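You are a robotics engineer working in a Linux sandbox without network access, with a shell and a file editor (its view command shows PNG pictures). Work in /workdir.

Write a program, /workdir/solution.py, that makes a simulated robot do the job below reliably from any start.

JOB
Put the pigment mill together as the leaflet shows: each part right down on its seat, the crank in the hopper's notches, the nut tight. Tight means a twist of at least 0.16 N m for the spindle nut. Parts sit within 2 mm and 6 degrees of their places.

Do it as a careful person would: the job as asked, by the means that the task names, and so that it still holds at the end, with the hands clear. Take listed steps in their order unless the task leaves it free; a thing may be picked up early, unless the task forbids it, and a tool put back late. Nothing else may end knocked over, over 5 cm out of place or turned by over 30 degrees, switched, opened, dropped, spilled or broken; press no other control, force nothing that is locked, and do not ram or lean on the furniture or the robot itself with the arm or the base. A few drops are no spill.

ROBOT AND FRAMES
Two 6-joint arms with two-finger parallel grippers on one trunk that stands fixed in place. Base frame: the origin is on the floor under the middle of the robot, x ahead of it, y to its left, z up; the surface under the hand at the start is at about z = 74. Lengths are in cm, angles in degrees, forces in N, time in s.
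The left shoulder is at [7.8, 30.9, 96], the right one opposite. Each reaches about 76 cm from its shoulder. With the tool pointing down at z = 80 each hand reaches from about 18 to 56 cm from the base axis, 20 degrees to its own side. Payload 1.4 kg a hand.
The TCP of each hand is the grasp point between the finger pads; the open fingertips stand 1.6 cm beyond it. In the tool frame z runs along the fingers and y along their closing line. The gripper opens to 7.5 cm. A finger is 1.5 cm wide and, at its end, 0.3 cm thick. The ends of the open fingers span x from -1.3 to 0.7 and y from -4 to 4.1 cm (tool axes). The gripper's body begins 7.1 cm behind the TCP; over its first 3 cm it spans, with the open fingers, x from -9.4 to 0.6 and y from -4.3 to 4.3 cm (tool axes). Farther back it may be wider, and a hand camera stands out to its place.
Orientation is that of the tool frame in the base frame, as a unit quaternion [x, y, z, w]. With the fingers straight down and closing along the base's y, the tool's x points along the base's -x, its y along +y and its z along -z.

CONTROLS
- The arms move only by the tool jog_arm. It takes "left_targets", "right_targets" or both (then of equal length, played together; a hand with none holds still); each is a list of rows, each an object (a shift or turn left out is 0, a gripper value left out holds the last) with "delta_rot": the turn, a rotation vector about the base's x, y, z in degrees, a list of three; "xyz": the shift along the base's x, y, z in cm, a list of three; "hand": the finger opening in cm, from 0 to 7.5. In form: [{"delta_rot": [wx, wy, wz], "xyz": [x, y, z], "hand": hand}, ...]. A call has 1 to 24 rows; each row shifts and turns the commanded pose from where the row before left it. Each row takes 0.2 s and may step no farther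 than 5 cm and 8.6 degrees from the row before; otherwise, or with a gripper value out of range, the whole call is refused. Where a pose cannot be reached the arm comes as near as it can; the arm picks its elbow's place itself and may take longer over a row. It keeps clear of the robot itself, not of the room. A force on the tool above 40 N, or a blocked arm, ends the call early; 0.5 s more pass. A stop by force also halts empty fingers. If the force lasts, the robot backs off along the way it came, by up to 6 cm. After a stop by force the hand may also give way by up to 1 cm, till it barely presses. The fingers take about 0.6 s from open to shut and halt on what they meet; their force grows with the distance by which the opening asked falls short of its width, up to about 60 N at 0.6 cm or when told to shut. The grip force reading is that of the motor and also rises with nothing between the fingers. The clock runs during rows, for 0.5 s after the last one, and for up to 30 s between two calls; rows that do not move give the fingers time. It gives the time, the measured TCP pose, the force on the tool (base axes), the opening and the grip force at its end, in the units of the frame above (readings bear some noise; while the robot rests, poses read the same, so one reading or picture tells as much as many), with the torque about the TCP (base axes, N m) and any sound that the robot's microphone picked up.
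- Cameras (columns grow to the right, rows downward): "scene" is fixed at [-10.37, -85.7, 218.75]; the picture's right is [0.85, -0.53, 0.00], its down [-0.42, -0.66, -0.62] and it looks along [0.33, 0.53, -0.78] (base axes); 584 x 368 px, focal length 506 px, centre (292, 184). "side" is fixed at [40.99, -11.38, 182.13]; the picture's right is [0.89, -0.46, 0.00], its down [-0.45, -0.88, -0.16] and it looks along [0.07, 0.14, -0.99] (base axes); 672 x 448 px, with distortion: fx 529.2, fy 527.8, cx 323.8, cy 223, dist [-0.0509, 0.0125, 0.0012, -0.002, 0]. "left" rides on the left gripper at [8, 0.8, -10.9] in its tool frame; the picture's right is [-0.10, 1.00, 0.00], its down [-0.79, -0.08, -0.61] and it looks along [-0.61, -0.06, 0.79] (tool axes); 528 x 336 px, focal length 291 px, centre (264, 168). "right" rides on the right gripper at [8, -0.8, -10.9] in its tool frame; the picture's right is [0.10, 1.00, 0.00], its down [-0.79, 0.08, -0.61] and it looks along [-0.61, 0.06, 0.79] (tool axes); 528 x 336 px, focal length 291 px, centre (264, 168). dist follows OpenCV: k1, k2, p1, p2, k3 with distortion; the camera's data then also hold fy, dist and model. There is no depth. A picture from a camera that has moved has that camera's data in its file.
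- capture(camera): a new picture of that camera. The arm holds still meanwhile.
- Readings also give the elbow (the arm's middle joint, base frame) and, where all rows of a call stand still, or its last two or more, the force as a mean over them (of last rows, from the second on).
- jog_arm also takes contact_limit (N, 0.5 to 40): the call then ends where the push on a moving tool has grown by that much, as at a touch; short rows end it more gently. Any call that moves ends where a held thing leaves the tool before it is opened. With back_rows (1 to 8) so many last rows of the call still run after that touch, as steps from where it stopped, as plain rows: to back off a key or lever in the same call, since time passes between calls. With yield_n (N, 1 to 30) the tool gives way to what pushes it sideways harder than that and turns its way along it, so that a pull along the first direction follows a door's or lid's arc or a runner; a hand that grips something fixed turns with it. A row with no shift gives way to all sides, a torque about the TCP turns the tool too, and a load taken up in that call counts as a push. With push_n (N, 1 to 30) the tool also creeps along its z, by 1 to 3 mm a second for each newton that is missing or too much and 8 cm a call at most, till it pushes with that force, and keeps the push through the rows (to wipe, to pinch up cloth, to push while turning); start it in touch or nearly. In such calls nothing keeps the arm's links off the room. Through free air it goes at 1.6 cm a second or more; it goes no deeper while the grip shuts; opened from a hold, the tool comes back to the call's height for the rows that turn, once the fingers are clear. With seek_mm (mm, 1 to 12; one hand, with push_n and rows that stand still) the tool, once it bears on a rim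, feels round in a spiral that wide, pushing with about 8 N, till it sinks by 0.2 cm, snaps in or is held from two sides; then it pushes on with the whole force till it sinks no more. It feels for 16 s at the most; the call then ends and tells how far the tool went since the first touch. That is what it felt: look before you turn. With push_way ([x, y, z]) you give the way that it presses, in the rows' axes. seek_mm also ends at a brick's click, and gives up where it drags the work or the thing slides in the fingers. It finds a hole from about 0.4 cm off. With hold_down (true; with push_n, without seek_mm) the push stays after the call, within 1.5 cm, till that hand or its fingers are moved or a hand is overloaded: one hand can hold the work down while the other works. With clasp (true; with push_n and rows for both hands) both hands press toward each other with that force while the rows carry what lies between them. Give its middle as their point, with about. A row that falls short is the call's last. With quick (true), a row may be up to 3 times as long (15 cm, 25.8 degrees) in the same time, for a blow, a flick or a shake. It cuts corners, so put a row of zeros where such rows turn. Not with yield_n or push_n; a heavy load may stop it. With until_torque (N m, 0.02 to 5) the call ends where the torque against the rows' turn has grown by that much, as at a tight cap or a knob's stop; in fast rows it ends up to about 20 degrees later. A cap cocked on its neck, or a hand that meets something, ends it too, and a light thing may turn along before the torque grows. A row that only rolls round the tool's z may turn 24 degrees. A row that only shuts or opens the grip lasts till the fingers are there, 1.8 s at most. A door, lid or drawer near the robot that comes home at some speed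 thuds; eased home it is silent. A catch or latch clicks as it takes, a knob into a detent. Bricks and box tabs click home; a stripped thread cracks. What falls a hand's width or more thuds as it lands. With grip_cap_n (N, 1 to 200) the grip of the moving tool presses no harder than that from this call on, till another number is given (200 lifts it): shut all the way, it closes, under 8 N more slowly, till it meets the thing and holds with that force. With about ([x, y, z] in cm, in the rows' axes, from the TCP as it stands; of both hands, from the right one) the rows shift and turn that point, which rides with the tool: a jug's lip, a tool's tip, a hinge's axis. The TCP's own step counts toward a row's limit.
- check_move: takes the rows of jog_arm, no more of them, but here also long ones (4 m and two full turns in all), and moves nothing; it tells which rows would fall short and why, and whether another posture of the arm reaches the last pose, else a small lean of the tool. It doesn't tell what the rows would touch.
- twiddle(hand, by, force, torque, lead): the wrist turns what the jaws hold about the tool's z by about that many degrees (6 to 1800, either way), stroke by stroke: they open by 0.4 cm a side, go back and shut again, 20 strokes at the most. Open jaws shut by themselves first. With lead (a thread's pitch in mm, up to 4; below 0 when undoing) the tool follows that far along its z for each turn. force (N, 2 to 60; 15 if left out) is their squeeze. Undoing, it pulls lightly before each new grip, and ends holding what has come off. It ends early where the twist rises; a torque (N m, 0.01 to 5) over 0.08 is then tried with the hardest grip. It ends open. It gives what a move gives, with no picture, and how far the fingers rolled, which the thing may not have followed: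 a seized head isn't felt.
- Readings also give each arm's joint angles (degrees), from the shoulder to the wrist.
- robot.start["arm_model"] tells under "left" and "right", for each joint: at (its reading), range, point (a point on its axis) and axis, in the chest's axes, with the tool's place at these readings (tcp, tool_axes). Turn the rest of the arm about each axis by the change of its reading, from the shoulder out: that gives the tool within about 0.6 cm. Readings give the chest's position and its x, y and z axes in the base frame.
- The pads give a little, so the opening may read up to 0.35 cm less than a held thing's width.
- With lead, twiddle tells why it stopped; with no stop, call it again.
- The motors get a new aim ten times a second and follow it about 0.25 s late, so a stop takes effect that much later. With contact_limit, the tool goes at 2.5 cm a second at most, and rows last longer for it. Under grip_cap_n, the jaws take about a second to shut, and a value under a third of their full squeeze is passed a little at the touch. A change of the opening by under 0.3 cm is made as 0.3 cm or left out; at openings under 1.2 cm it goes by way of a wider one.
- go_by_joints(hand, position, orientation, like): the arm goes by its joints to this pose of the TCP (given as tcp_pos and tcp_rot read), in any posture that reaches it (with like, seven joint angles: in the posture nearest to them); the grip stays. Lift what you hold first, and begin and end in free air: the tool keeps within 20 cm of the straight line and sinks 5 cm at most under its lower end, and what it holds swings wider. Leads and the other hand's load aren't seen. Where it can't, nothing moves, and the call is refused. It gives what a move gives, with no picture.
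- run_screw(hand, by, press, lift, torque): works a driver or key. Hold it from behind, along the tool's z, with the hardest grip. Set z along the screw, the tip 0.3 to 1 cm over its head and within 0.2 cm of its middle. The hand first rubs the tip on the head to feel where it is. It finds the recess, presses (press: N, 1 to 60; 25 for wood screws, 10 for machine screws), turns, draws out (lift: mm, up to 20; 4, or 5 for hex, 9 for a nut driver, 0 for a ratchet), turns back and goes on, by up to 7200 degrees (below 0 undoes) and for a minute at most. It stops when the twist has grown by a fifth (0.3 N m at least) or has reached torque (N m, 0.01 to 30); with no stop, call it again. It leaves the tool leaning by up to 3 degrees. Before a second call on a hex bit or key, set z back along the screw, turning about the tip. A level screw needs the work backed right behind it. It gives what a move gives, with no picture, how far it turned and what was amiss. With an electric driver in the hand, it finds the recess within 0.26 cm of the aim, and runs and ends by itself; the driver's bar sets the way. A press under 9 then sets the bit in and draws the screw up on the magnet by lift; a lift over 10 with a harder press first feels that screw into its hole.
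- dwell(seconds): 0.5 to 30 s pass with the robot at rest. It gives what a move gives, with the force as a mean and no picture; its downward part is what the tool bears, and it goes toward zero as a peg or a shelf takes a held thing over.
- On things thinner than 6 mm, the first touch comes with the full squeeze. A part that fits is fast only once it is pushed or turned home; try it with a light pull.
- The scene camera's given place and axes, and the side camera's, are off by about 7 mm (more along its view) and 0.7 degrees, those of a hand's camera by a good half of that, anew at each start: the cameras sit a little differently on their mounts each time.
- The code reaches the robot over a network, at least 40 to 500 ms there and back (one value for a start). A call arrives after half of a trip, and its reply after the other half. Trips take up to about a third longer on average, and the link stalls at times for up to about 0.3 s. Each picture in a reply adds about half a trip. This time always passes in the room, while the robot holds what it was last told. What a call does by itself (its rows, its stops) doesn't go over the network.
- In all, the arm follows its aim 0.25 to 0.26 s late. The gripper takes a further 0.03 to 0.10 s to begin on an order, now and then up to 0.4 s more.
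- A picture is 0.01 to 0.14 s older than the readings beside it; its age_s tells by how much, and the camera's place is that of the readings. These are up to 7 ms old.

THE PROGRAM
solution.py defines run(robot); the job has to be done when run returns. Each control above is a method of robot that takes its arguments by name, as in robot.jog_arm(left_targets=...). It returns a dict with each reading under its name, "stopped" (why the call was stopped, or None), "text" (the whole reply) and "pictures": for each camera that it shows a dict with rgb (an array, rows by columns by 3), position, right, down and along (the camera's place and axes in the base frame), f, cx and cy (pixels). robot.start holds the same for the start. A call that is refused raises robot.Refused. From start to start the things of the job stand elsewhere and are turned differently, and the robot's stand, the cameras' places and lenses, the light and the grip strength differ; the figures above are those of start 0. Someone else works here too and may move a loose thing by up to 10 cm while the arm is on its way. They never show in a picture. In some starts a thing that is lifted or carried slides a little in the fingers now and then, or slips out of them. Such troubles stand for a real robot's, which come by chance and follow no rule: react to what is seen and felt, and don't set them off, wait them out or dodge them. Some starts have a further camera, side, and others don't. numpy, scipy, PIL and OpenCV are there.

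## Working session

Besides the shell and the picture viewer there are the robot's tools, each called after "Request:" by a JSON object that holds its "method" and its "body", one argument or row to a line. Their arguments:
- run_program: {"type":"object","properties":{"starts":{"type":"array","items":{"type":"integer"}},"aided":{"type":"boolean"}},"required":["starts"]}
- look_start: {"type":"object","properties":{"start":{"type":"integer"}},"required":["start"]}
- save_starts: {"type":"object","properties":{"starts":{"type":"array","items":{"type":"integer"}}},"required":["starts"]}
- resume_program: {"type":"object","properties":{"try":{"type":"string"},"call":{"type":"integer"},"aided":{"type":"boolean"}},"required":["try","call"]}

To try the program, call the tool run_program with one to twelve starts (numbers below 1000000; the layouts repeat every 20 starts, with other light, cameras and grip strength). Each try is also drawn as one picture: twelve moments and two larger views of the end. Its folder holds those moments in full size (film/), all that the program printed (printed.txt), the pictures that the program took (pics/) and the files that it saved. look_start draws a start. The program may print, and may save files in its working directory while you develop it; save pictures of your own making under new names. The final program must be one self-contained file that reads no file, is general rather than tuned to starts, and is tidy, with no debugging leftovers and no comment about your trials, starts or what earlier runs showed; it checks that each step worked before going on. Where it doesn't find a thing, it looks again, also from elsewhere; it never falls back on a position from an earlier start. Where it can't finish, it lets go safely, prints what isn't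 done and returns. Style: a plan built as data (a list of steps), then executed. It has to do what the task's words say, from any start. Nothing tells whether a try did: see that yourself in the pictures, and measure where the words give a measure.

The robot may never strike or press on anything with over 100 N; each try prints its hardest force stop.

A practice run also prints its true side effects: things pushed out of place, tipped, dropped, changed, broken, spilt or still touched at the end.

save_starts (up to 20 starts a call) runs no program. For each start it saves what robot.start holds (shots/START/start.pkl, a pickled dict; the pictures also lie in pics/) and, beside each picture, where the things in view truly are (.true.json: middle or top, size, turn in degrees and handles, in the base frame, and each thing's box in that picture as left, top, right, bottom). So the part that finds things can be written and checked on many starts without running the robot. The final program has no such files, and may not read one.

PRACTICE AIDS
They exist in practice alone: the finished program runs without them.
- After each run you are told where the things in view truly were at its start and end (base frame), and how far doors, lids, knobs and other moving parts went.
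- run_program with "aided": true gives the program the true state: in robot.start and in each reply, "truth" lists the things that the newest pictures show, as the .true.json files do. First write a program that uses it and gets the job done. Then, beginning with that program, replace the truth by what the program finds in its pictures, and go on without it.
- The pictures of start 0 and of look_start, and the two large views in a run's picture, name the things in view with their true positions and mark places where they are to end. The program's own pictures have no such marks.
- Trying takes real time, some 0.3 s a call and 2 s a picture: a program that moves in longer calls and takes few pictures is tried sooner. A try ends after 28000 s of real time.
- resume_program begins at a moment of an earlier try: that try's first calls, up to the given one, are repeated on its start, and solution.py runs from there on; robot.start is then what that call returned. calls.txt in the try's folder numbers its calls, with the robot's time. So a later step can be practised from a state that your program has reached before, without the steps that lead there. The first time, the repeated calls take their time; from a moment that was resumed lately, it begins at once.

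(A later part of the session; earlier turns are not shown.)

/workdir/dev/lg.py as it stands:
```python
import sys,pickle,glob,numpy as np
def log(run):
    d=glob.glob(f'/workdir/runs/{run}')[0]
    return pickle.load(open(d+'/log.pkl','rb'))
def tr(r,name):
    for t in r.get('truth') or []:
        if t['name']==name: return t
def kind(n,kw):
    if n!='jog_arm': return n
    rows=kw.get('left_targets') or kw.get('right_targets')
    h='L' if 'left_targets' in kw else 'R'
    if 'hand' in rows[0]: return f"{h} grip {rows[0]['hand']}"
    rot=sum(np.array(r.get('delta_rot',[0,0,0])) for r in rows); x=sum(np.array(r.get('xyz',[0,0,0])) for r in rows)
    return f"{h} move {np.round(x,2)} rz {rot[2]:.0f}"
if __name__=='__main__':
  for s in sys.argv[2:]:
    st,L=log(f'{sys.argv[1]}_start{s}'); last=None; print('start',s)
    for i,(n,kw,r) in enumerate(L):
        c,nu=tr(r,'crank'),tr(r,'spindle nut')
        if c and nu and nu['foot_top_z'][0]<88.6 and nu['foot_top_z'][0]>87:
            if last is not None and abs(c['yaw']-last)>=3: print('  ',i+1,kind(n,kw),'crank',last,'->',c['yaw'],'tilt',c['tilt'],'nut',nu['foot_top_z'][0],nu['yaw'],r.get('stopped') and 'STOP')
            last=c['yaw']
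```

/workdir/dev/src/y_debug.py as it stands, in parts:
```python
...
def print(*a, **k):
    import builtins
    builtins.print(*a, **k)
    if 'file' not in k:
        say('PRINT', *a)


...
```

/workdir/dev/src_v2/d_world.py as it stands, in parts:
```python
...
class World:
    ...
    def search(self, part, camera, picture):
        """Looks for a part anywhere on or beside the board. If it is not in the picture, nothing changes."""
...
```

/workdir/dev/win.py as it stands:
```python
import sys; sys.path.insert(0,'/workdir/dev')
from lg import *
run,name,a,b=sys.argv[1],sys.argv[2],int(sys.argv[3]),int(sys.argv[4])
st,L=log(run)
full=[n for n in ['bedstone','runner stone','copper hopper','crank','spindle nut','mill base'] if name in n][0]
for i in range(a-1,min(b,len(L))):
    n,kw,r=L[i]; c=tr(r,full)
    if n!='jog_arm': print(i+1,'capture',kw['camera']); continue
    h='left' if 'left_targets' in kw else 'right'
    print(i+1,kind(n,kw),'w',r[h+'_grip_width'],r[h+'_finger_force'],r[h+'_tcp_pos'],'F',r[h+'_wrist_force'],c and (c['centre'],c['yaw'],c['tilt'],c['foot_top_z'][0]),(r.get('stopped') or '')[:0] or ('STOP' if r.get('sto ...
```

```bash
cd /workdir/runs; for d in 014_* 015_*; do echo "== $d: $(grep -c PRINT $d/dbg.txt) prints; $(grep -c STOPPED $d/dbg.txt) stops; sinks: $(python3 - <<EOF
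import re
cur=None;out={}
for l in open('$d/dbg.txt'):
    m=re.search(r'PLAN (\w+)',l)
    if m: cur=m.group(1); out.setdefault(cur,0)
    if ' sink ' in l and cur: out[cur]+=1
print(out)
EOF
)"; grep -h "Trouble" $d/dbg.txt | cut -c1-150; done
```

```text
== 014_start0: 1 prints; 1 stops; sinks: {'bedstone': 3, 'runner': 3, 'copper': 3, 'crank': 3, 'spindle': 2}
== 014_start1: 1 prints; 1 stops; sinks: {'bedstone': 3, 'runner': 3, 'copper': 3, 'crank': 3, 'spindle': 2}
== 014_start10: 6 prints; 0 stops; sinks: {'bedstone': 3, 'runner': 3, 'copper': 3, 'crank': 1}
== 014_start11: 1 prints; 1 stops; sinks: {'bedstone': 3, 'runner': 3, 'copper': 3, 'crank': 3, 'spindle': 2}
== 014_start12: 2 prints; 2 stops; sinks: {'bedstone': 3, 'runner': 3, 'copper': 3, 'crank': 3, 'spindle': 2}
== 014_start13: 3 prints; 3 stops; sinks: {'bedstone': 3, 'runner': 3, 'copper': 5, 'crank': 3, 'spindle': 2}
== 014_start16: 3 prints; 2 stops; sinks: {'bedstone': 3, 'runner': 3, 'copper': 3, 'crank': 3, 'spindle': 2}
== 014_start18: 1 prints; 1 stops; sinks: {'bedstone': 3, 'runner': 5, 'copper': 3, 'crank': 3, 'spindle': 2}
== 014_start19: 1 prints; 1 stops; sinks: {'bedstone': 3, 'runner': 3, 'copper': 3, 'crank': 3, 'spindle': 2}
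== 014_start2: 1 prints; 1 stops; sinks: {'bedstone': 3, 'runner': 3, 'copper': 3, 'crank': 3, 'spindle': 2}
== 014_start3: 2 prints; 2 stops; sinks: {'bedstone': 5, 'runner': 3, 'copper': 3, 'crank': 3, 'spindle': 2}
== 014_start9: 1 prints; 1 stops; sinks: {'bedstone': 3, 'runner': 3, 'copper': 3, 'crank': 3, 'spindle': 2}
== 015_start20: 1 prints; 1 stops; sinks: {'bedstone': 11, 'runner': 3, 'copper': 3, 'crank': 3, 'spindle': 2}
== 015_start21: 3 prints; 2 stops; sinks: {'bedstone': 5, 'runner': 11, 'copper': 11, 'crank': 3, 'spindle': 3}
[ 234  222.4] PRINT Trouble with the copper hopper: the left hand was stopped: stopped in row 5 (left hand): the held thing left the tool; the command
[ 293  281.3] PRINT Trouble with the copper hopper: lost sight of the copper hopper.
== 015_start22: 2 prints; 1 stops; sinks: {'bedstone': 3, 'runner': 3, 'copper': 11, 'crank': 3, 'spindle': 2}
[ 215  222.3] PRINT Trouble with the copper hopper: lost sight of the copper hopper.
== 015_start23: 1 prints; 1 stops; sinks: {'bedstone': 3, 'runner': 3, 'copper': 3, 'crank': 3, 'spindle': 2}
== 015_start24: 1 prints; 1 stops; sinks: {'bedstone': 15, 'runner': 3, 'copper': 3, 'crank': 3, 'spindle': 2}
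== 015_start25: 4 prints; 4 stops; sinks: {'bedstone': 3, 'runner': 15, 'copper': 3, 'crank': 3, 'spindle': 2}
[ 228  300.4] PRINT Trouble with the copper hopper: the left hand was stopped: stopped in row 5 (left hand): the held thing left the tool; the command
[ 251  337.7] PRINT Trouble with the copper hopper: the left hand was stopped: stopped in row 8 (left hand): the held thing left the tool; the command
[ 397  531.6] PRINT Trouble with the spindle nut: the right hand was stopped: stopped in row 1 (right hand): the force on the tool passed its limit at
== 015_start26: 4 prints; 3 stops; sinks: {'bedstone': 3, 'runner': 3, 'copper': 3, 'crank': 4, 'spindle': 2}
[  21   40.4] PRINT Trouble with the bedstone: the left hand was stopped: stopped in row 4 (left hand): the held thing left the tool; the commanded po
[ 259  256.2] PRINT Trouble with the crank: the crank is not on its seat.
[ 275  271.7] PRINT Trouble with the crank: the right hand was stopped: stopped in row 1 (right hand): the held thing left the tool; the commanded pos
== 015_start27: 1 prints; 1 stops; sinks: {'bedstone': 5, 'runner': 3, 'copper': 3, 'crank': 3, 'spindle': 2}
== 015_start28: 1 prints; 1 stops; sinks: {'bedstone': 7, 'runner': 3, 'copper': 3, 'crank': 3, 'spindle': 2}
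== 015_start29: 1 prints; 1 stops; sinks: {'bedstone': 3, 'runner': 3, 'copper': 3, 'crank': 3, 'spindle': 2}
== 015_start30: 2 prints; 2 stops; sinks: {'bedstone': 3, 'runner': 3, 'copper': 3, 'crank': 3, 'spindle': 2}
[  86  121.5] PRINT Trouble with the runner stone: the right hand was stopped: stopped in row 1 (right hand): the force on the tool passed its limit a
== 015_start31: 3 prints; 4 stops; sinks: {'bedstone': 3, 'runner': 3, 'copper': 3, 'crank': 3, 'spindle': 2}
[  15   37.0] PRINT Trouble with the bedstone: the left hand was stopped: stopped in row 1 (left hand): the force on the tool passed its limit at 40 N
[  34   61.4] PRINT Trouble with the bedstone: the left hand was stopped: stopped in row 8 (left hand): the held thing left the tool; the commanded po
```

```bash
cd /workdir/runs; grep -v confirm 015_start24/dbg.txt | sed -n '1,60p' | cut -c1-200; echo; grep -v confirm 015_start20/dbg.txt | sed -n '8,45p' | cut -c1-200
```

```text
[   2    3.7] 0 left find S:mill 0.59@[55.7 -1.7 74.1] y2 t0 S:beds 0.81@[51.9 14.8 74.1] y23 t0 S:runn 0.80@[ 54.6 -18.7  74. ] y-53 t0 S:copp 0.50@[51.4 25.2 74.2] y-26 t0 S:cran 0.12 S:spin 0.13
[   4   14.8] 1 right find mill 0.76 beds 0.88 runn 0.79 copp 0.70 S:cran 0.79@[ 62.7 -27.9  75.4] y-86 t0 S:spin 0.00
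[   6   21.2] 2 left find mill 0.72 beds 0.83 copp 0.58 S:spin 0.00
[   8   23.6] 3 right find mill 0.81 runn 0.78 cran 0.84 S:spin 0.61@[ 52.9 -28.7  74.9] y-0 t0
[   8   23.6] SAVED 0
[   8   23.6] PLAN bedstone left [-15.33  40.   -19.35] TRUE [52.0, 15.0, 76.3] yaw -70.0 tilt 0 foot 75.3
[  10   27.2] 4 right watch Y:mill 1 mill 0.78 beds 0.84 copp 0.77
[  14   32.9] 5 left approach mill 0.70 copp 0.57 Y:beds 21 beds 0.77
[  16   35.1] 6 left approach mill 0.69 copp 0.61 beds 0.75
[  18   36.5] 7 left approach mill 0.61 copp 0.57 beds 0.72
[  21   39.9] 8 left carry mill 0.71 copp 0.67 beds 0.68
[  25   44.8]    bedstone rel [ 0.26  0.06 16.02] yaw 2.1 (mill 2.0) tilt [ 0.37 -0.18] TRUE [54.8, -1.8, 92.3] yaw -90.0 tilt 0 foot 91.3 F [-5.3  2.9 -1.9] w 5.47
[  35   52.4]    bedstone rel [ 0.32  0.05 14.57] yaw 2.3 (mill 2.0) tilt [-0.28 -0.19] TRUE [54.7, -1.9, 90.9] yaw -90.0 tilt 0 foot 89.9 F [ 2.6 -1.5 -0.2] w 5.47
[  41   56.8]    bedstone rel [ 0.08  0.08 14.45] yaw 1.9 (mill 2.0) tilt [-0.05  0.01] TRUE [54.5, -1.9, 90.8] yaw -90.0 tilt 0 foot 89.8 F [ 1.9 -0.1 -1.8] w 5.47
[  47   63.0]     sink 13.18 behind 0.02 [ 0.18 -0.19] [1.  0.  0.3]
[  49   63.0]    bedstone rel [ 0.2  -0.24 13.28] yaw 2.0 (mill 2.0) tilt [-0.49 -0.54] TRUE [54.6, -2.2, 89.6] yaw -90.0 tilt 1 foot 88.6 F [1.  0.  0.3] w 5.47
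[  53   69.0]     sink 6.22 behind 0.0 [-0.26 -0.01] [-0.5 -0.2  0.3]
[  55   69.0]    bedstone rel [-0.14 -0.05  6.24] yaw 2.0 (mill 1.8) tilt [-0.26 -0.23] TRUE [54.3, -2.0, 82.5] yaw -90.0 tilt 0 foot 81.5 F [-0.5 -0.2  0.3] w 5.47
[  61   75.1]     sink 5.31 behind 0.32 [0.09 0.04] [-9.4  5.7  8.9]
[  63   75.1]    bedstone rel [0.08 0.03 5.48] yaw 2.3 (mill 1.8) tilt [0.07 0.32] TRUE [54.5, -1.9, 81.8] yaw -90.0 tilt 0 foot 80.8 F [-9.4  5.7  8.9] w 5.47
[  66   78.8]     sink 5.98 behind 0.0 [-0.14  0.08] [ 5.8 -2.8 -1.9]
[  68   78.8]    bedstone rel [-0.15  0.16  5.65] yaw 1.7 (mill 1.8) tilt [0.36 0.39] TRUE [54.3, -1.8, 82.0] yaw -91.0 tilt 0 foot 80.9 F [ 5.8 -2.8 -1.9] w 5.47
[  73   84.0]     sink 5.24 behind 0.39 [0.02 0.02] [-3.3  1.   7.2]
[  75   84.0]    bedstone rel [0.07 0.05 5.49] yaw 2.3 (mill 1.9) tilt [-0.33 -0.32] TRUE [54.5, -1.9, 81.8] yaw -90.0 tilt 0 foot 80.8 F [-3.3  1.   7.2] w 5.47
[  78   87.7]     sink 6.03 behind 0.0 [-0.03  0.04] [-0.8  0.1 -1.5]
[  80   87.7]    bedstone rel [-0.15  0.16  5.61] yaw 1.7 (mill 1.9) tilt [-0.37 -0.43] TRUE [54.2, -1.8, 81.9] yaw -93.0 tilt 1 foot 80.9 F [-0.8  0.1 -1.5] w 5.43
[  87   94.8]     sink 5.22 behind 0.36 [-0.01 -0.1 ] [-8.5  5.9 11.5]
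[  89   94.8]    bedstone rel [ 0.08 -0.08  5.5 ] yaw 4.6 (mill 1.9) tilt [-0.83 -0.28] TRUE [54.5, -2.0, 81.8] yaw -90.0 tilt 1 foot 80.7 F [-8.5  5.9 11.5] w 5.43
[  93   99.3]     sink 6.23 behind 0.02 [-0.01 -0.01] [-3.3  2.  -0.3]
[  95   99.3]    bedstone rel [0.08 0.17 6.06] yaw 4.4 (mill 1.8) tilt [0.55 0.  ] TRUE [54.5, -1.8, 82.3] yaw -89.0 tilt 0 foot 81.3 F [-3.3  2.  -0.3] w 5.43
[  99  104.0]     sink 5.41 behind 0.2 [0.02 0.04] [-2.6  0.8  7.7]
[ 101  104.0]    bedstone rel [ 0.01 -0.02  5.51] yaw -2.2 (mill 1.8) tilt [ 0.06 -0.43] TRUE [54.4, -2.0, 81.8] yaw -96.0 tilt 0 foot 80.8 F [-2.6  0.8  7.7] w 5.43
[ 104  107.4]     sink 6.07 behind 0.0 [-0.01  0.01] [ 1.2 -1.  -2.9]
[ 106  107.4]    bedstone rel [-0.21  0.01  5.75] yaw -1.5 (mill 1.7) tilt [-0.03  0.77] TRUE [54.3, -1.9, 82.0] yaw -95.0 tilt 1 foot 80.9 F [ 1.2 -1.  -2.9] w 5.43
[ 114  115.2]     sink 5.28 behind 0.24 [-0.07 -0.12] [-1.7  1.  11.2]
[ 116  115.2]    bedstone rel [ 0.08 -0.06  5.55] yaw 7.4 (mill 1.7) tilt [-0.39 -0.5 ] TRUE [54.5, -2.1, 81.9] yaw -86.0 tilt 1 foot 80.8 F [-1.7  1.  11.2] w 5.43
[ 119  118.8]     sink 6.1 behind 0.0 [-0.01  0.05] [ 0.1  0.6 -2.9]
[ 121  118.8]    bedstone rel [0.01 0.18 5.8 ] yaw 8.1 (mill 1.7) tilt [0.27 0.28] TRUE [54.4, -1.8, 82.1] yaw -85.0 tilt 0 foot 81.1 F [ 0.1  0.6 -2.9] w 5.43
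[ 128  126.2]     sink 5.3 behind 0.23 [0.02 0.01] [-6.8  3.5  8.5]
[ 130  126.2]    bedstone rel [ 0.06 -0.07  5.57] yaw -4.7 (mill 1.7) tilt [ 0.1  -0.14] TRUE [54.5, -2.1, 81.9] yaw -98.0 tilt 0 foot 80.9 F [-6.8  3.5  8.5] w 5.43
[ 133  129.7]     sink 6.22 behind 0.0 [ 0.05 -0.08] [ 5.  -3.1 -1.2]
[ 135  129.7]    bedstone rel [-0.04 -0.02  5.89] yaw -4.3 (mill 1.7) tilt [-0.08  0.06] TRUE [54.4, -2.0, 82.2] yaw -97.0 tilt 0 foot 81.2 F [ 5.  -3.1 -1.2] w 5.43
[ 145  139.1]     sink 4.2 behind 0.23 [-0.1  -0.14] [-5.7  3.4 15.6]
[ 147  139.1]    bedstone rel [ 0.04 -0.03  4.59] yaw 1.6 (mill 1.8) tilt [-0.08 -0.21] TRUE [54.5, -2.1, 80.9] yaw -91.0 tilt 0 foot 79.9 F [-5.7  3.4 15.6] w 5.43
[ 152  144.0]    bedstone rel [0.01 0.   4.63] yaw 1.9 (mill 1.7) tilt [0. 0.] TRUE [54.5, -2.1, 80.9] yaw -91.0 tilt 0 foot 79.9 F [ 3.6 -2.8 -1.5] w 6.95
[ 152  144.0] SAVED 1
[ 152  144.0] PLAN runner stone right [ 53.91  40.   325.84] TRUE [52.0, -18.5, 76.8] yaw -55.0 tilt 0 foot 75.3
[ 155  148.3] 47 left watch mill 0.79 beds 0.74 runn 0.74 cran 0.58 spin 0.63
[ 159  153.0] 48 right approach mill 0.76 beds 0.63 copp 0.71 cran 0.67 Y:runn -54 runn 0.80
[ 161  154.9] 49 right approach mill 0.66 beds 0.64 copp 0.55 cran 0.67 spin 0.43 runn 0.70
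[ 163  156.4] 50 right approach mill 0.65 beds 0.57 copp 0.37 cran 0.71 spin 0.45 runn 0.74
[ 168  161.7] 51 right carry mill 0.63 beds 0.48 copp 0.70 cran 0.67 runn 0.72
[ 172  166.5]    runner stone rel [-0.42  0.45 15.35] yaw -84.9 (mill 1.6) tilt [ 0.71 -2.55] TRUE [54.0, -1.8, 92.1] yaw -87.0 tilt 3 foot 90.4 F [-4.8 -2.5 -3. ] w 5.4
[ 181  173.6]    runner stone rel [ 0.19  0.11 14.5 ] yaw -88.5 (mill 1.5) tilt [ 0.54 -0.43] TRUE [54.6, -2.1, 91.3] yaw -89.0 tilt 0 foot 89.7 F [-1.4 -1.2 -2.6] w 5.4
[ 186  177.4]    runner stone rel [ 0.08 -0.14 14.27] yaw -89.0 (mill 1.5) tilt [-0.25 -0.94] TRUE [54.5, -2.2, 91.1] yaw -89.0 tilt 1 foot 89.5 F [-4.5 -4.  -1.8] w 5.4
[ 195  184.1]    runner stone rel [-0.07 -0.01 14.45] yaw -88.4 (mill 1.4) tilt [-0.08 -0.11] TRUE [54.3, -2.1, 91.3] yaw -89.0 tilt 0 foot 89.8 F [-4.8 -1.1 -2.3] w 5.36
[ 199  188.5]     sink 13.26 behind 0.1 [ 0.   -0.04] [ 0.3 -0.2  0.6]
[ 201  188.5]    runner stone rel [-0.03  0.   13.26] yaw -87.9 (mill 1.4) tilt [-0.31  0.13] TRUE [54.4, -2.1, 90.1] yaw -89.0 tilt 0 foot 88.6 F [ 0.3 -0.2  0.6] w 5.36
[ 205  194.4]     sink 6.82 behind 0.0 [ 0.08 -0.03] [-0.1  0.4  0. ]
[ 207  194.4]    runner stone rel [0.06 0.02 6.83] yaw -88.0 (mill 1.3) tilt [-0.01 -0.3 ] TRUE [54.5, -2.0, 83.6] yaw -89.0 tilt 1 foot 82.1 F [-0.1  0.4  0. ] w 5.36

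[  20   40.7] 5 left approach mill 0.67 copp 0.47 cran 0.47 beds 0.71
[  23   44.3] 6 left carry mill 0.68 copp 0.63 beds 0.53
[  27   49.8]    bedstone rel [-0.11  0.42 15.86] yaw 4.6 (mill 5.3) tilt [1.01 0.26] TRUE [54.3, -1.6, 92.2] yaw -94.0 tilt 1 foot 91.1 F [-4.7  2.5 -1.5] w 5.48
[  35   57.6]    bedstone rel [ 0.13 -0.01 14.38] yaw 5.4 (mill 5.1) tilt [-0.11 -0.12] TRUE [54.6, -2.0, 90.7] yaw -93.0 tilt 0 foot 89.7 F [ 2.7 -1.3 -3. ] w 5.48
[  38   62.1]     sink 13.18 behind 0.0 [-0.24  0.09] [ 2.3 -1.8 -0.4]
[  40   62.1]    bedstone rel [-0.04  0.05 13.31] yaw 5.1 (mill 4.9) tilt [ 0.09 -0.06] TRUE [54.4, -2.0, 89.6] yaw -94.0 tilt 0 foot 88.6 F [ 2.3 -1.8 -0.4] w 5.48
[  45   70.3]     sink 6.1 behind 0.0 [-0.04 -0.06] [-0.1 -0.6  1.3]
[  47   70.3]    bedstone rel [ 0.1  -0.03  6.09] yaw 5.2 (mill 4.7) tilt [ 0.15 -0.62] TRUE [54.5, -2.0, 82.4] yaw -94.0 tilt 0 foot 81.4 F [-0.1 -0.6  1.3] w 5.48
[  54   78.7]     sink 5.34 behind 0.39 [0.01 0.03] [-4.6  2.3 10.3]
[  56   78.7]    bedstone rel [0.01 0.   5.49] yaw 5.2 (mill 4.7) tilt [-0.2  -0.18] TRUE [54.4, -2.0, 81.8] yaw -94.0 tilt 0 foot 80.8 F [-4.6  2.3 10.3] w 5.48
[  59   83.3]     sink 6.07 behind 0.0 [-0.05  0.09] [-1.3  0.4 -2.6]
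[  61   83.3]    bedstone rel [-0.13  0.18  5.71] yaw 4.5 (mill 4.7) tilt [0.59 0.53] TRUE [54.3, -1.8, 82.0] yaw -95.0 tilt 1 foot 81.0 F [-1.3  0.4 -2.6] w 5.48
[  68   91.8]     sink 5.51 behind 0.51 [ 0.16 -0.21] [-2.   0.4  9.5]
[  70   91.8]    bedstone rel [ 0.21 -0.27  5.73] yaw 4.3 (mill 4.6) tilt [-1.11 -0.88] TRUE [54.6, -2.2, 82.0] yaw -95.0 tilt 1 foot 80.9 F [-2.   0.4  9.5] w 5.48
[  73   96.3]     sink 6.14 behind 0.0 [-0.28  0.18] [ 4.9 -3.5 -2.1]
[  75   96.3]    bedstone rel [-0.34  0.31  5.86] yaw 4.5 (mill 4.6) tilt [0.64 0.77] TRUE [54.1, -1.7, 82.2] yaw -95.0 tilt 1 foot 81.1 F [ 4.9 -3.5 -2.1] w 5.48
[  81  104.1]     sink 5.11 behind 0.28 [-0.07  0.03] [-7.2  4.7 13. ]
[  83  104.1]    bedstone rel [ 0.05 -0.07  5.47] yaw 8.3 (mill 4.5) tilt [-0.41 -0.44] TRUE [54.5, -2.1, 81.8] yaw -91.0 tilt 1 foot 80.8 F [-7.2  4.7 13. ] w 5.48
[  86  108.6]     sink 5.9 behind 0.0 [-0.09  0.11] [-3.4  2.  -1.3]
[  88  108.6]    bedstone rel [-0.14  0.14  5.64] yaw 7.2 (mill 4.6) tilt [0.13 0.56] TRUE [54.3, -1.9, 81.9] yaw -92.0 tilt 1 foot 80.9 F [-3.4  2.  -1.3] w 5.48
[  95  117.3]     sink 5.29 behind 0.24 [-0.06 -0.07] [-3.9  2.2  8.9]
[  97  117.3]    bedstone rel [ 0.   -0.    5.55] yaw 1.7 (mill 4.6) tilt [-0.55 -0.28] TRUE [54.4, -2.0, 81.8] yaw -98.0 tilt 1 foot 80.8 F [-3.9  2.2  8.9] w 5.48
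[ 100  121.8]     sink 6.1 behind 0.0 [-0.12  0.06] [-4.8  2.9 -0.5]
[ 102  121.8]    bedstone rel [-0.1   0.3   5.93] yaw 1.8 (mill 4.5) tilt [0.88 0.26] TRUE [54.3, -1.7, 82.2] yaw -98.0 tilt 1 foot 81.1 F [-4.8  2.9 -0.5] w 5.48
[ 112  133.3]     sink 4.46 behind 0.43 [-0.08  0.  ] [-4.8  2.9 12.5]
[ 114  133.3]    bedstone rel [ 0.02 -0.03  4.6 ] yaw 10.4 (mill 4.5) tilt [-0.38 -0.16] TRUE [54.5, -2.1, 80.9] yaw -89.0 tilt 0 foot 79.9 F [-4.8  2.9 12.5] w 5.48
[ 119  139.0]    bedstone rel [ 0.01 -0.01  4.61] yaw 10.9 (mill 4.5) tilt [-0.01 -0.03] TRUE [54.5, -2.1, 80.9] yaw -89.0 tilt 0 foot 79.9 F [ 3.9 -2.6 -0.6] w 6.88
[ 119  139.0] SAVED 1
[ 119  139.0] PLAN runner stone right [ 56.82  40.   325.65] TRUE [52.0, -18.5, 76.8] yaw -55.0 tilt 0 foot 75.3
[ 122  143.9] 35 left watch mill 0.73 beds 0.74 runn 0.73 cran 0.64 spin 0.59
[ 126  149.3] 36 right approach mill 0.71 beds 0.63 copp 0.63 cran 0.61 Y:runn -52 runn 0.71
[ 131  154.4] 37 right approach mill 0.70 beds 0.68 cran 0.68 runn 0.74
[ 135  158.3] 38 right approach mill 0.67 beds 0.53 cran 0.64 spin 0.37 runn 0.71
[ 139  163.4] 39 right carry mill 0.68 beds 0.61 copp 0.64 cran 0.70 runn 0.65
[ 143  168.8]    runner stone rel [ 0.11  0.31 15.79] yaw -85.1 (mill 3.3) tilt [0.36 0.21] TRUE [54.7, -2.0, 92.5] yaw -90.0 tilt 0 foot 91.0 F [-4.8 -3.1 -3.2] w 5.42
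[ 150  175.4]    runner stone rel [ 0.17  0.07 14.53] yaw -86.1 (mill 3.2) tilt [-0.34 -0.39] TRUE [54.7, -2.2, 91.3] yaw -90.0 tilt 0 foot 89.7 F [ 3.8  1.7 -0.3] w 5.42
[ 159  183.8]    runner stone rel [-0.01  0.05 14.71] yaw -87.0 (mill 3.2) tilt [ 0.54 -0.12] TRUE [54.5, -2.2, 91.4] yaw -91.0 tilt 0 foot 89.9 F [-1.6 -0.9 -1.3] w 5.42
[ 163  189.1]     sink 13.06 behind 0.0 [-0.04  0.13] [0.3 0.6 0.3]
```

```bash
cd /workdir/runs; grep -v confirm 015_start21/dbg.txt | awk '/PLAN copper/{p=1} /PLAN crank/{p=0} p' | cut -c1-200; echo;  grep -v confirm 015_start22/dbg.txt | awk '/PLAN copper/{p=1} /PLAN crank/{p=0} p' | cut -c1-200
```

```text
[ 209  192.3] PLAN copper hopper left [ 23.4   40.   -69.68] TRUE [52.8, 25.5, 77.0] yaw -30.0 tilt 0 foot 75.3
[ 212  197.0] 62 right watch mill 0.67 beds 0.50 runn 0.67 copp 0.72
[ 216  203.7] 63 left approach Y:copp -31 copp 0.54
[ 218  205.9] 64 left approach copp 0.56
[ 223  209.7] 65 left approach copp 0.61
[ 233  219.2] 66 left carry copp 0.61
[ 234  222.4]    STOPPED stopped in row 5 (left hand): the held thing left the tool; the commanded pose is now the 
[ 234  222.4] PRINT Trouble with the copper hopper: the left hand was stopped: stopped in row 5 (left hand): the held thing left the tool; the commanded pose is now the measured one.
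[ 239  228.4] 67 left find mill 0.59 beds 0.60 runn 0.60 S:copp 0.41
[ 241  232.4] 68 left find mill 0.61 beds 0.52 runn 0.47 S:copp 0.45@[54.1 25.2 75.2] y-35 t3
[ 241  232.4] PLAN copper hopper left [ 24.79  40.   -67.14] TRUE [53.7, 25.1, 77.0] yaw -34.0 tilt 0 foot 75.3
[ 245  238.8] 69 left approach Y:copp -35 copp 0.54
[ 247  240.7] 70 left approach copp 0.62
[ 252  244.5] 71 left approach copp 0.62
[ 256  249.4] 72 left carry copp 0.57
[ 260  255.0]    copper hopper rel [-0.36 -0.22 16.05] yaw -100.2 (mill -1.6) tilt [-1.18 -0.64] TRUE [54.4, -1.9, 92.9] yaw -100.0 tilt 1 foot 91.2 F [-5.1  3.4 -2.4] w 5.54
[ 271  263.7]    copper hopper rel [ 0.25  0.11 14.69] yaw -102.3 (mill -2.0) tilt [2.93 1.86] TRUE [55.0, -1.9, 91.6] yaw -102.0 tilt 4 foot 89.6 F [-0.2 -0.2  0.6] w 5.53
[ 275  268.1]     sink 13.17 behind 0.0 [ 0.59 -0.43] [ 1.3  0.5 -0.2]
[ 277  268.1]    copper hopper rel [ 0.53 -0.32 13.09] yaw -103.5 (mill -2.4) tilt [-0.74 -1.99] TRUE [55.1, -2.3, 90.0] yaw -103.0 tilt 2 foot 88.2 F [ 1.3  0.5 -0.2] w 5.53
[ 280  272.4]     sink 9.91 behind 0.0 [ 0.58 -0.5 ] [-0.7  0.   0.8]
[ 282  272.4]    copper hopper rel [ 0.59 -0.16  9.71] yaw -103.0 (mill -2.5) tilt [-1.53 -1.67] TRUE [55.0, -2.4, 86.8] yaw -103.0 tilt 2 foot 85.0 F [-0.7  0.   0.8] w 5.53
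[ 291  281.3]     sink 8.88 behind 0.45 [ 0.69 -0.45] [-5.6  2.9  7.7]
[ 293  281.3] PRINT Trouble with the copper hopper: lost sight of the copper hopper.
[ 305  299.3]     sink 0.12 behind 0.69 [ 0.11 27.16] [-2.1  0.2  6.1]
[ 310  306.2] 83 left find mill 0.61 beds 0.45 runn 0.65 S:copp 0.41
[ 312  310.4] 84 left find mill 0.63 beds 0.58 runn 0.35 S:copp 0.45@[55.2 24.5 75.4] y-34 t3
[ 312  310.4] PLAN copper hopper left [ 25.86  40.   -73.01] TRUE [54.9, 24.6, 77.0] yaw -33.0 tilt 0 foot 75.3
[ 316  317.5] 85 left approach Y:copp -34 copp 0.50
[ 318  319.9] 86 left approach copp 0.61
[ 321  322.2] 87 left approach copp 0.67
[ 332  332.1] 88 left carry copp 0.55
[ 336  337.7]    copper hopper rel [-0.57  0.09 15.52] yaw -106.9 (mill -2.7) tilt [0.73 1.39] TRUE [54.2, -1.7, 92.4] yaw -106.0 tilt 1 foot 90.6 F [-6.   3.8 -3. ] w 5.56
[ 348  347.1]    copper hopper rel [ 0.23  0.24 14.41] yaw -107.2 (mill -2.8) tilt [0.19 0.08] TRUE [54.8, -1.8, 91.3] yaw -106.0 tilt 0 foot 89.6 F [ 4.8 -3.4 -1.1] w 5.56
[ 352  349.9]    copper hopper rel [-0.01 -0.24 14.71] yaw -107.3 (mill -2.9) tilt [-0.08 -0.22] TRUE [54.6, -2.1, 91.6] yaw -106.0 tilt 1 foot 89.9 F [-4.7  3.9 -2.3] w 5.56
[ 356  354.1]     sink 13.09 behind 0.0 [-0.15 -0.1 ] [-0.8 -0.8 -0.3]
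[ 358  354.1]    copper hopper rel [-0.08  0.03 13.03] yaw -108.1 (mill -3.1) tilt [-0.23  0.04] TRUE [54.5, -2.0, 90.0] yaw -107.0 tilt 0 foot 88.3 F [-0.8 -0.8 -0.3] w 5.56
[ 360  357.8]     sink 9.83 behind 0.0 [-0.22  0.05] [-0.1 -0.1  0.7]
[ 362  357.8]    copper hopper rel [0.02 0.51 9.64] yaw -107.0 (mill -3.1) tilt [ 0.54 -0.06] TRUE [54.4, -2.0, 86.8] yaw -107.0 tilt 1 foot 85.1 F [-0.1 -0.1  0.7] w 5.56
[ 369  365.2]     sink 9.3 behind 0.52 [ 0.59 -0.55] [-1.1  1.1  5.7]
[ 371  365.2]    copper hopper rel [ 0.5  -0.24  9.32] yaw -108.1 (mill -3.1) tilt [2.85 1.77] TRUE [54.9, -2.8, 86.6] yaw -107.0 tilt 4 foot 84.6 F [-1.1  1.1  5.7] w 5.54
[ 374  368.9]     sink 9.79 behind 0.0 [-0.26  0.01] [ 6.4 -4.3 -3. ]
[ 376  368.9]    copper hopper rel [-0.65 -0.11  9.71] yaw -108.5 (mill -3.1) tilt [1.01 2.49] TRUE [54.0, -2.2, 86.7] yaw -106.0 tilt 2 foot 84.9 F [ 6.4 -4.3 -3. ] w 5.54
[ 385  377.5]     sink 8.98 behind 0.59 [ 0.62 -0.44] [-1.7 -0.1  3.2]
[ 387  377.5]    copper hopper rel [ 0.07 -0.14  9.34] yaw -106.9 (mill -3.1) tilt [7.27 7.82] TRUE [54.9, -2.5, 86.3] yaw -106.0 tilt 10 foot 84.0 F [-1.7 -0.1  3.2] w 5.54
[ 391  382.4]     sink 10.23 behind 0.25 [ 0.18 -0.27] [-0.6 -0.5  1.6]
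[ 393  382.4]    copper hopper rel [ 0.5  -0.34 10.05] yaw -108.5 (mill -3.0) tilt [-6.9 -7.2] TRUE [54.8, -2.4, 87.1] yaw -108.0 tilt 11 foot 84.7 F [-0.6 -0.5  1.6] w 5.54
[ 401  390.3]     sink 8.62 behind 0.35 [ 0.01 -0.26] [-6.5  4.4  8.8]
[ 403  390.3]    copper hopper rel [-0.03 -0.05  8.76] yaw -105.3 (mill -3.0) tilt [0.24 0.5 ] TRUE [54.6, -2.2, 85.8] yaw -103.0 tilt 0 foot 84.1 F [-6.5  4.4  8.8] w 5.54
[ 408  395.3]    copper hopper rel [ 0.01 -0.02  8.76] yaw -103.6 (mill -2.9) tilt [-0.02 -0.02] TRUE [54.6, -2.2, 85.8] yaw -104.0 tilt 0 foot 84.1 F [ 4.4 -2.2 -1.1] w 6.94
[ 408  395.3] SAVED 3

[ 123  135.4] PLAN copper hopper left [ 28.9   40.   -70.91] TRUE [52.8, 25.5, 77.0] yaw -30.0 tilt 0 foot 75.3
[ 126  140.1] 38 right watch mill 0.73 beds 0.65 runn 0.74 copp 0.69
[ 130  147.3] 39 left approach Y:copp -19 copp 0.57
[ 132  149.6] 40 left approach copp 0.64
[ 136  153.2] 41 left approach copp 0.61
[ 141  158.4] 42 left carry copp 0.65
[ 145  164.2]    copper hopper rel [-0.33 -0.19 16.21] yaw -89.8 (mill -0.0) tilt [-0.22  0.29] TRUE [54.3, -1.9, 93.1] yaw -101.0 tilt 0 foot 91.4 F [-5.1  2.8 -2.2] w 5.55
[ 157  174.8]    copper hopper rel [ 0.34 -0.12 14.78] yaw -89.6 (mill 0.1) tilt [-0.12 -0.76] TRUE [54.9, -1.9, 91.7] yaw -101.0 tilt 1 foot 89.9 F [-2.5  0.5 -1.2] w 5.55
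[ 164  180.5]    copper hopper rel [-0.01  0.1  14.43] yaw -89.8 (mill 0.2) tilt [0.5 0.2] TRUE [54.5, -1.8, 91.3] yaw -101.0 tilt 0 foot 89.6 F [-3.8  2.2 -1.9] w 5.55
[ 169  186.2]     sink 13.16 behind 0.0 [ 0.25 -0.25] [-2.6  1.6  0. ]
[ 171  186.2]    copper hopper rel [ 0.33 -0.17 13.24] yaw -89.3 (mill 0.2) tilt [-0.98 -0.54] TRUE [54.8, -2.1, 90.2] yaw -101.0 tilt 1 foot 88.5 F [-2.6  1.6  0. ] w 5.55
[ 173  189.9]     sink 10.02 behind 0.0 [ 0.25 -0.21] [0.6 0.5 0.2]
[ 175  189.9]    copper hopper rel [ 0.37 -0.17 10.07] yaw -89.2 (mill 0.2) tilt [-1.18 -0.73] TRUE [54.8, -2.1, 87.1] yaw -101.0 tilt 1 foot 85.3 F [0.6 0.5 0.2] w 5.55
[ 182  197.2]     sink 9.2 behind 0.5 [ 0.52 -0.23] [-1.3  0.   6.1]
[ 184  197.2]    copper hopper rel [ 0.17 -0.    9.38] yaw -88.3 (mill 0.2) tilt [4.46 4.36] TRUE [54.8, -2.1, 86.4] yaw -102.0 tilt 6 foot 84.3 F [-1.3  0.   6.1] w 5.55
[ 187  201.3]     sink 9.98 behind 0.0 [-0.17  0.05] [ 4.7 -2.2 -1.8]
[ 189  201.3]    copper hopper rel [-0.24 -0.01  9.64] yaw -90.5 (mill 0.2) tilt [-0.7  -0.42] TRUE [54.2, -2.0, 86.7] yaw -104.0 tilt 2 foot 84.9 F [ 4.7 -2.2 -1.8] w 5.52
[ 197  209.6]     sink 8.94 behind 0.53 [ 0.4  -0.34] [-1.6  0.7  5. ]
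[ 199  209.6]    copper hopper rel [ 0.49 -0.31  9.21] yaw -90.1 (mill 0.2) tilt [-1.48 -1.17] TRUE [54.7, -2.2, 86.4] yaw -104.0 tilt 8 foot 84.2 F [-1.6  0.7  5. ] w 5.55
[ 202  213.3]     sink 9.95 behind 0.0 [-0.06  0.12] [ 5.2 -3.8 -2.3]
[ 204  213.3]    copper hopper rel [-0.12  0.22  9.68] yaw -89.6 (mill 0.2) tilt [0.26 1.49] TRUE [54.2, -1.7, 86.9] yaw -103.0 tilt 11 foot 84.5 F [ 5.2 -3.8 -2.3] w 5.55
[ 213  222.3]     sink 8.82 behind 0.52 [ 0.8 -0.6] [-1.5  1.   5.5]
[ 215  222.3] PRINT Trouble with the copper hopper: lost sight of the copper hopper.
[ 227  241.7]     sink 0.1 behind 0.66 [ 0.09 27.52] [-3.7  1.6  4.6]
[ 232  248.9] 63 left find mill 0.76 beds 0.54 runn 0.81 S:copp 0.46@[52.9 24.7 75.3] y-33 t0
[ 232  248.9] PLAN copper hopper left [ 15.21  40.   -56.84] TRUE [53.8, 24.8, 77.0] yaw -33.0 tilt 0 foot 75.3
[ 236  255.0] 64 left approach Y:copp -33 copp 0.58
[ 238  257.2] 65 left approach copp 0.11! S:copp 0.54@[52.8 17.5 75.3] y-27 t0
[ 239  260.4] PLAN copper hopper left [ 14.52  40.   -62.23] TRUE [53.6, 17.5, 77.0] yaw -28.0 tilt 0 foot 75.3
[ 245  266.6] 66 left approach Y:copp -27 copp 0.65
[ 247  268.7] 67 left approach copp 0.70
[ 249  270.3] 68 left approach copp 0.69
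[ 252  273.6] 69 left carry copp 0.65
[ 256  279.2]    copper hopper rel [-0.27 -0.02 16.  ] yaw -88.5 (mill 0.1) tilt [-0.21  0.54] TRUE [54.3, -1.7, 92.9] yaw -88.0 tilt 0 foot 91.2 F [-6.4  2.5 -2. ] w 5.67
[ 264  285.7]    copper hopper rel [ 0.17  0.18 14.39] yaw -89.7 (mill -0.1) tilt [0.04 0.01] TRUE [54.6, -1.8, 91.4] yaw -89.0 tilt 0 foot 89.7 F [ 2.6 -1.6 -3. ] w 5.67
[ 267  289.4]     sink 13.22 behind 0.0 [-0.2   0.08] [ 2.7 -0.9 -0.7]
[ 269  289.4]    copper hopper rel [-0.08  0.1  13.39] yaw -89.8 (mill -0.3) tilt [ 0.4 -0.4] TRUE [54.4, -1.8, 90.4] yaw -89.0 tilt 0 foot 88.7 F [ 2.7 -0.9 -0.7] w 5.67
[ 272  293.9]     sink 9.56 behind 0.0 [-0.27  0.14] [-4.9  2.8 -0.5]
[ 274  293.9]    copper hopper rel [-0.23  0.34  9.58] yaw -90.1 (mill -0.2) tilt [0.36 0.08] TRUE [54.2, -1.7, 86.6] yaw -90.0 tilt 0 foot 84.9 F [-4.9  2.8 -0.5] w 5.67
[ 279  299.5]     sink 8.59 behind 0.37 [ 0.1  -0.12] [-2.5  2.5 10.7]
[ 281  299.5]    copper hopper rel [0.24 0.22 8.59] yaw -88.6 (mill -0.2) tilt [0.2  0.02] TRUE [54.5, -2.1, 85.8] yaw -89.0 tilt 1 foot 84.1 F [-2.5  2.5 10.7] w 5.67
[ 286  304.6]    copper hopper rel [ 0.02 -0.    8.77] yaw -90.2 (mill -0.5) tilt [0.03 0.07] TRUE [54.5, -2.1, 85.8] yaw -90.0 tilt 0 foot 84.1 F [ 4.3 -3.   0.1] w 6.88
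[ 286  304.6] SAVED 3
```

```bash
cd /workdir/dev; python3 win.py 015_start21 hopper 268 294 | cut -c1-220; echo; python3 win.py 015_start21 hopper 358 404 | cut -c1-220
```

```text
268 L move [ 0.27 -0.03 -0.15] rz 0 w 5.53 29.9 [54.51, -1.56, 92.43] F [0.8, -1.1, 0.4] ([55.0, -1.9, 91.7], -101.0, 4, 89.8) 
269 L move [-0.01 -0.03 -0.09] rz -1 w 5.53 29.6 [54.43, -1.57, 92.31] F [-0.2, -0.2, 0.6] ([55.0, -1.9, 91.6], -102.0, 4, 89.6) 
270 capture left
271 capture right
272 L move [-0.39 -0.07 -0.12] rz -1 w 5.53 29.1 [53.83, -1.27, 91.33] F [6.5, -3.4, -0.3] ([54.3, -1.6, 90.5], -102.0, 2, 88.7) 
273 L move [ 0.18 -0.26  0.05] rz 0 w 5.53 30.4 [54.21, -1.67, 91.48] F [4.0, -2.3, -2.0] ([54.7, -2.0, 90.7], -103.0, 0, 89.0) 
274 L move [ 0.17 -0.1  -0.72] rz -0 w 5.53 29.9 [54.42, -1.86, 91.27] F [0.5, -1.0, 1.0] ([55.0, -2.2, 90.6], -103.0, 1, 88.8) 
275 L move [ 0.26 -0.16 -0.32] rz -0 w 5.53 30.3 [54.52, -1.9, 90.7] F [1.3, 0.5, -0.2] ([55.0, -2.2, 90.0], -103.0, 2, 88.2) 
276 capture left
277 capture right
278 L move [ 0.17 -0.1  -1.57] rz 0 w 5.53 29.8 [54.53, -2.02, 89.25] F [-1.5, 0.2, 1.6] ([55.0, -2.4, 88.6], -103.0, 2, 86.8) 
279 L move [ 0.   -0.   -1.57] rz 0 w 5.53 30.3 [54.53, -2.05, 87.86] F [0.0, 1.0, 1.6] ([55.0, -2.4, 87.2], -103.0, 2, 85.4) 
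280 L move [-0.05  0.03 -0.36] rz -0 w 5.53 30.4 [54.52, -2.04, 87.5] F [-0.7, 0.0, 0.8] ([55.0, -2.4, 86.9], -103.0, 2, 85.0) 
281 capture left
282 capture right
283 L move [-0.62  0.27  0.08] rz -1 w 5.53 30.3 [54.42, -2.22, 87.72] F [-5.3, 3.3, -1.1] ([55.0, -2.4, 87.0], -103.0, 1, 85.3) 
284 L move [-0.37  0.3   0.31] rz -0 w 5.53 30.6 [54.07, -1.95, 87.71] F [-0.9, 0.7, -2.9] ([54.7, -2.1, 86.9], -103.0, 0, 85.2) 
285 L move [-0.04 -0.11 -0.02] rz -0 w 5.53 30.1 [53.82, -1.85, 87.51] F [4.6, -3.6, -0.7] ([54.5, -2.0, 86.7], -103.0, 1, 84.9) 
286 L move [ 0.39 -0.17  0.45] rz 1 w 5.53 30.4 [54.34, -2.04, 88.17] F [1.5, -0.5, -1.8] ([54.9, -2.2, 87.4], -103.0, 0, 85.7) 
287 L move [-0.06  0.04 -0.86] rz -0 w 5.53 29.9 [54.09, -1.94, 87.59] F [0.8, 0.1, 0.3] ([54.7, -2.1, 86.9], -103.0, 0, 85.2) 
288 L move [-0.21  0.13 -0.69] rz -0 w 5.53 30.0 [53.95, -1.89, 87.05] F [0.4, 0.1, 1.9] ([54.6, -2.1, 86.4], -103.0, 0, 84.7) 
289 L move [-0.07  0.05 -0.58] rz -0 w 5.53 29.8 [54.05, -1.97, 86.9] F [-8.3, 5.5, 5.2] ([54.6, -2.1, 86.4], -103.0, 1, 84.6) 
290 L move [ 0.08 -0.05 -0.29] rz -0 w 5.54 31.4 [54.39, -2.22, 86.71] F [-4.9, 1.8, 4.0] ([54.8, -2.3, 86.3], -103.0, 9, 84.1) 
291 L move [ 0.32 -0.2  -0.11] rz -0 w 5.54 30.9 [54.57, -2.24, 86.62] F [-5.6, 2.9, 7.7] ([54.9, -2.4, 86.3], -104.0, 12, 83.9) 
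292 capture left
293 capture right
294 L move [0 0 0] rz 0 w 5.54 30.8 [54.59, -2.26, 86.62] F [-4.5, 2.8, 6.2] ([54.9, -2.4, 86.3], -104.0, 12, 83.9) 

358 capture right
359 L move [-0.02  0.01 -1.61] rz 0 w 5.56 25.5 [54.11, -2.07, 89.28] F [0.1, 0.7, -0.4] ([54.5, -2.0, 88.4], -107.0, 0, 86.7) 
360 L move [-0.02  0.01 -1.56] rz 0 w 5.56 25.8 [54.0, -2.0, 87.64] F [-0.1, -0.1, 0.7] ([54.4, -1.9, 86.8], -107.0, 0, 85.1) 
361 capture left
362 capture right
363 L move [-0.55 -0.63  0.04] rz -2 w 5.56 26.1 [54.11, -2.64, 87.84] F [-5.7, 3.4, -1.5] ([54.5, -2.5, 87.0], -107.0, 1, 85.2) 
364 L move [-0.11  0.26  0.11] rz 0 w 5.56 26.2 [53.98, -2.56, 87.73] F [2.7, -1.9, -1.0] ([54.4, -2.4, 86.8], -107.0, 1, 85.1) 
365 L move [0.06 0.19 0.09] rz 0 w 5.56 25.3 [53.96, -2.37, 87.7] F [1.2, 0.0, -1.9] ([54.3, -2.4, 86.7], -107.0, 0, 85.0) 
366 L move [ 0.34 -0.24  0.31] rz 0 w 5.56 25.6 [53.87, -2.45, 87.69] F [3.9, -4.2, -0.4] ([54.2, -2.4, 86.7], -107.0, 0, 85.0) 
367 L move [-0.08  0.05 -0.89] rz -0 w 5.56 25.7 [54.0, -2.61, 87.46] F [2.4, -2.4, 4.0] ([54.4, -2.5, 86.6], -107.0, 0, 84.9) 
368 L move [ 0.12 -0.08 -0.46] rz -0 w 5.54 31.5 [54.38, -2.77, 87.32] F [1.8, -1.5, 4.7] ([54.7, -2.7, 86.6], -107.0, 3, 84.7) 
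369 L move [ 0.19 -0.12 -0.39] rz -0 w 5.54 31.3 [54.47, -2.93, 87.23] F [-1.1, 1.1, 5.7] ([54.8, -2.8, 86.6], -107.0, 3, 84.7) 
370 capture left
371 capture right
372 L move [-0.1   0.06  1.01] rz 0 w 5.54 31.5 [54.58, -2.94, 87.45] F [-0.7, 0.4, -1.7] ([54.9, -2.8, 86.6], -107.0, 5, 84.6) 
373 L move [-0.68  0.15  0.45] rz 0 w 5.54 31.1 [53.77, -2.22, 87.52] F [5.0, -2.7, 0.2] ([54.0, -2.2, 86.6], -106.0, 2, 84.8) 
374 L move [ 0.14 -0.24  0.38] rz -0 w 5.54 31.5 [53.7, -2.4, 87.64] F [6.4, -4.3, -3.0] ([54.0, -2.2, 86.7], -106.0, 2, 84.9) 
375 capture left
376 capture right
377 L move [ 0.65  0.49 -0.06] rz 2 w 5.54 30.6 [53.9, -2.1, 87.51] F [5.0, -2.8, -1.7] ([54.1, -2.1, 86.6], -106.0, 0, 84.9) 
378 L move [ 0.49 -0.17  0.  ] rz -1 w 5.54 30.5 [54.43, -2.41, 87.94] F [-3.6, 1.8, -0.5] ([54.6, -2.4, 87.2], -106.0, 1, 85.4) 
379 L move [-0.16  0.11  0.23] rz -0 w 5.54 31.1 [54.41, -2.34, 87.94] F [4.0, -2.5, -2.0] ([54.6, -2.4, 87.0], -106.0, 1, 85.3) 
380 L move [-0.59  0.07 -0.59] rz -1 w 5.54 31.0 [54.28, -2.27, 87.75] F [2.8, -2.3, -0.9] ([54.5, -2.3, 86.9], -106.0, 1, 85.1) 
381 L move [ 0.25 -0.15 -0.4 ] rz -0 w 5.54 30.9 [54.18, -2.17, 87.4] F [-1.2, -0.6, 1.0] ([54.4, -2.2, 86.7], -106.0, 1, 84.9) 
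382 L move [-0.02  0.01 -0.38] rz -0 w 5.54 31.7 [54.24, -2.25, 87.16] F [0.3, 1.3, 2.7] ([54.5, -2.2, 86.5], -106.0, 1, 84.7) 
383 L move [ 0.08 -0.05 -0.3 ] rz -0 w 5.54 31.3 [54.39, -2.38, 87.04] F [-1.5, 1.6, 4.0] ([54.6, -2.3, 86.4], -106.0, 2, 84.6) 
384 L move [ 0.05 -0.03 -0.31] rz -0 w 5.54 31.1 [54.62, -2.53, 86.87] F [0.3, 0.3, 3.5] ([54.7, -2.4, 86.4], -106.0, 7, 84.2) 
385 L move [ 0.22 -0.13 -0.07] rz -0 w 5.54 31.1 [54.77, -2.64, 86.82] F [-1.7, -0.1, 3.2] ([54.8, -2.5, 86.3], -106.0, 10, 84.0) 
386 capture left
387 capture right
388 L move [ 0.09 -0.06  1.11] rz 0 w 5.54 30.7 [54.79, -2.78, 87.15] F [-1.6, 1.5, -2.9] ([54.9, -2.5, 86.5], -106.0, 11, 84.1) 
389 L move [-0.42  0.3   0.62] rz -1 w 5.54 30.4 [54.13, -1.9, 86.91] F [4.7, -2.0, -3.2] ([54.3, -1.9, 86.1], -107.0, 8, 83.9) 
390 L move [ 0.41 -0.33  0.94] rz -0 w 5.54 31.0 [54.47, -2.35, 88.0] F [0.0, 0.2, -3.5] ([54.6, -2.3, 87.2], -108.0, 10, 84.9) 
391 L move [-0.14  0.08 -1.11] rz -0 w 5.54 31.4 [54.52, -2.38, 87.66] F [-0.6, -0.5, 1.6] ([54.7, -2.4, 87.1], -108.0, 11, 84.7) 
392 capture left
393 capture right
394 L move [-0.27  0.06 -0.12] rz 4 w 5.54 30.7 [54.54, -2.91, 88.29] F [-5.7, 2.9, -0.3] ([54.9, -2.7, 87.6], -104.0, 3, 85.7) 
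395 L move [-0.23  0.7  -0.79] rz 1 w 5.54 30.2 [54.14, -2.06, 87.25] F [-4.0, 3.5, -0.6] ([54.4, -1.9, 86.6], -103.0, 0, 84.9) 
396 L move [ 0.   -0.32  0.34] rz -1 w 5.54 30.4 [54.21, -2.02, 87.21] F [4.1, -1.6, 0.6] ([54.4, -1.9, 86.5], -103.0, 0, 84.8) 
397 L move [ 0.18 -0.31  0.52] rz -0 w 5.54 30.7 [54.29, -2.26, 87.47] F [-2.3, 1.6, -2.3] ([54.5, -2.1, 86.7], -103.0, 0, 85.0) 
398 L move [-0.22  0.14 -1.09] rz -0 w 5.54 30.5 [54.15, -2.27, 87.07] F [2.0, 0.8, 1.7] ([54.5, -2.1, 86.4], -103.0, 0, 84.7) 
399 L move [-0.1   0.06 -0.54] rz -0 w 5.54 30.9 [54.17, -2.27, 86.52] F [1.0, 0.4, 1.3] ([54.5, -2.1, 85.9], -103.0, 0, 84.2) 
400 L move [ 0.03 -0.02 -0.48] rz -0 w 5.54 30.4 [54.2, -2.35, 86.36] F [-1.6, 0.4, 3.3] ([54.5, -2.1, 85.8], -103.0, 0, 84.1) 
401 L move [ 0.02 -0.01 -0.36] rz -0 w 5.54 30.6 [54.27, -2.45, 86.24] F [-6.5, 4.4, 8.8] ([54.6, -2.2, 85.8], -103.0, 0, 84.1) 
402 capture left
403 capture right
404 L move [-0.03  0.02  0.78] rz 0 w 5.54 30.8 [54.29, -2.47, 86.47] F [-2.7, 2.8, 2.9] ([54.6, -2.2, 85.8], -103.0, 0, 84.1) 
```

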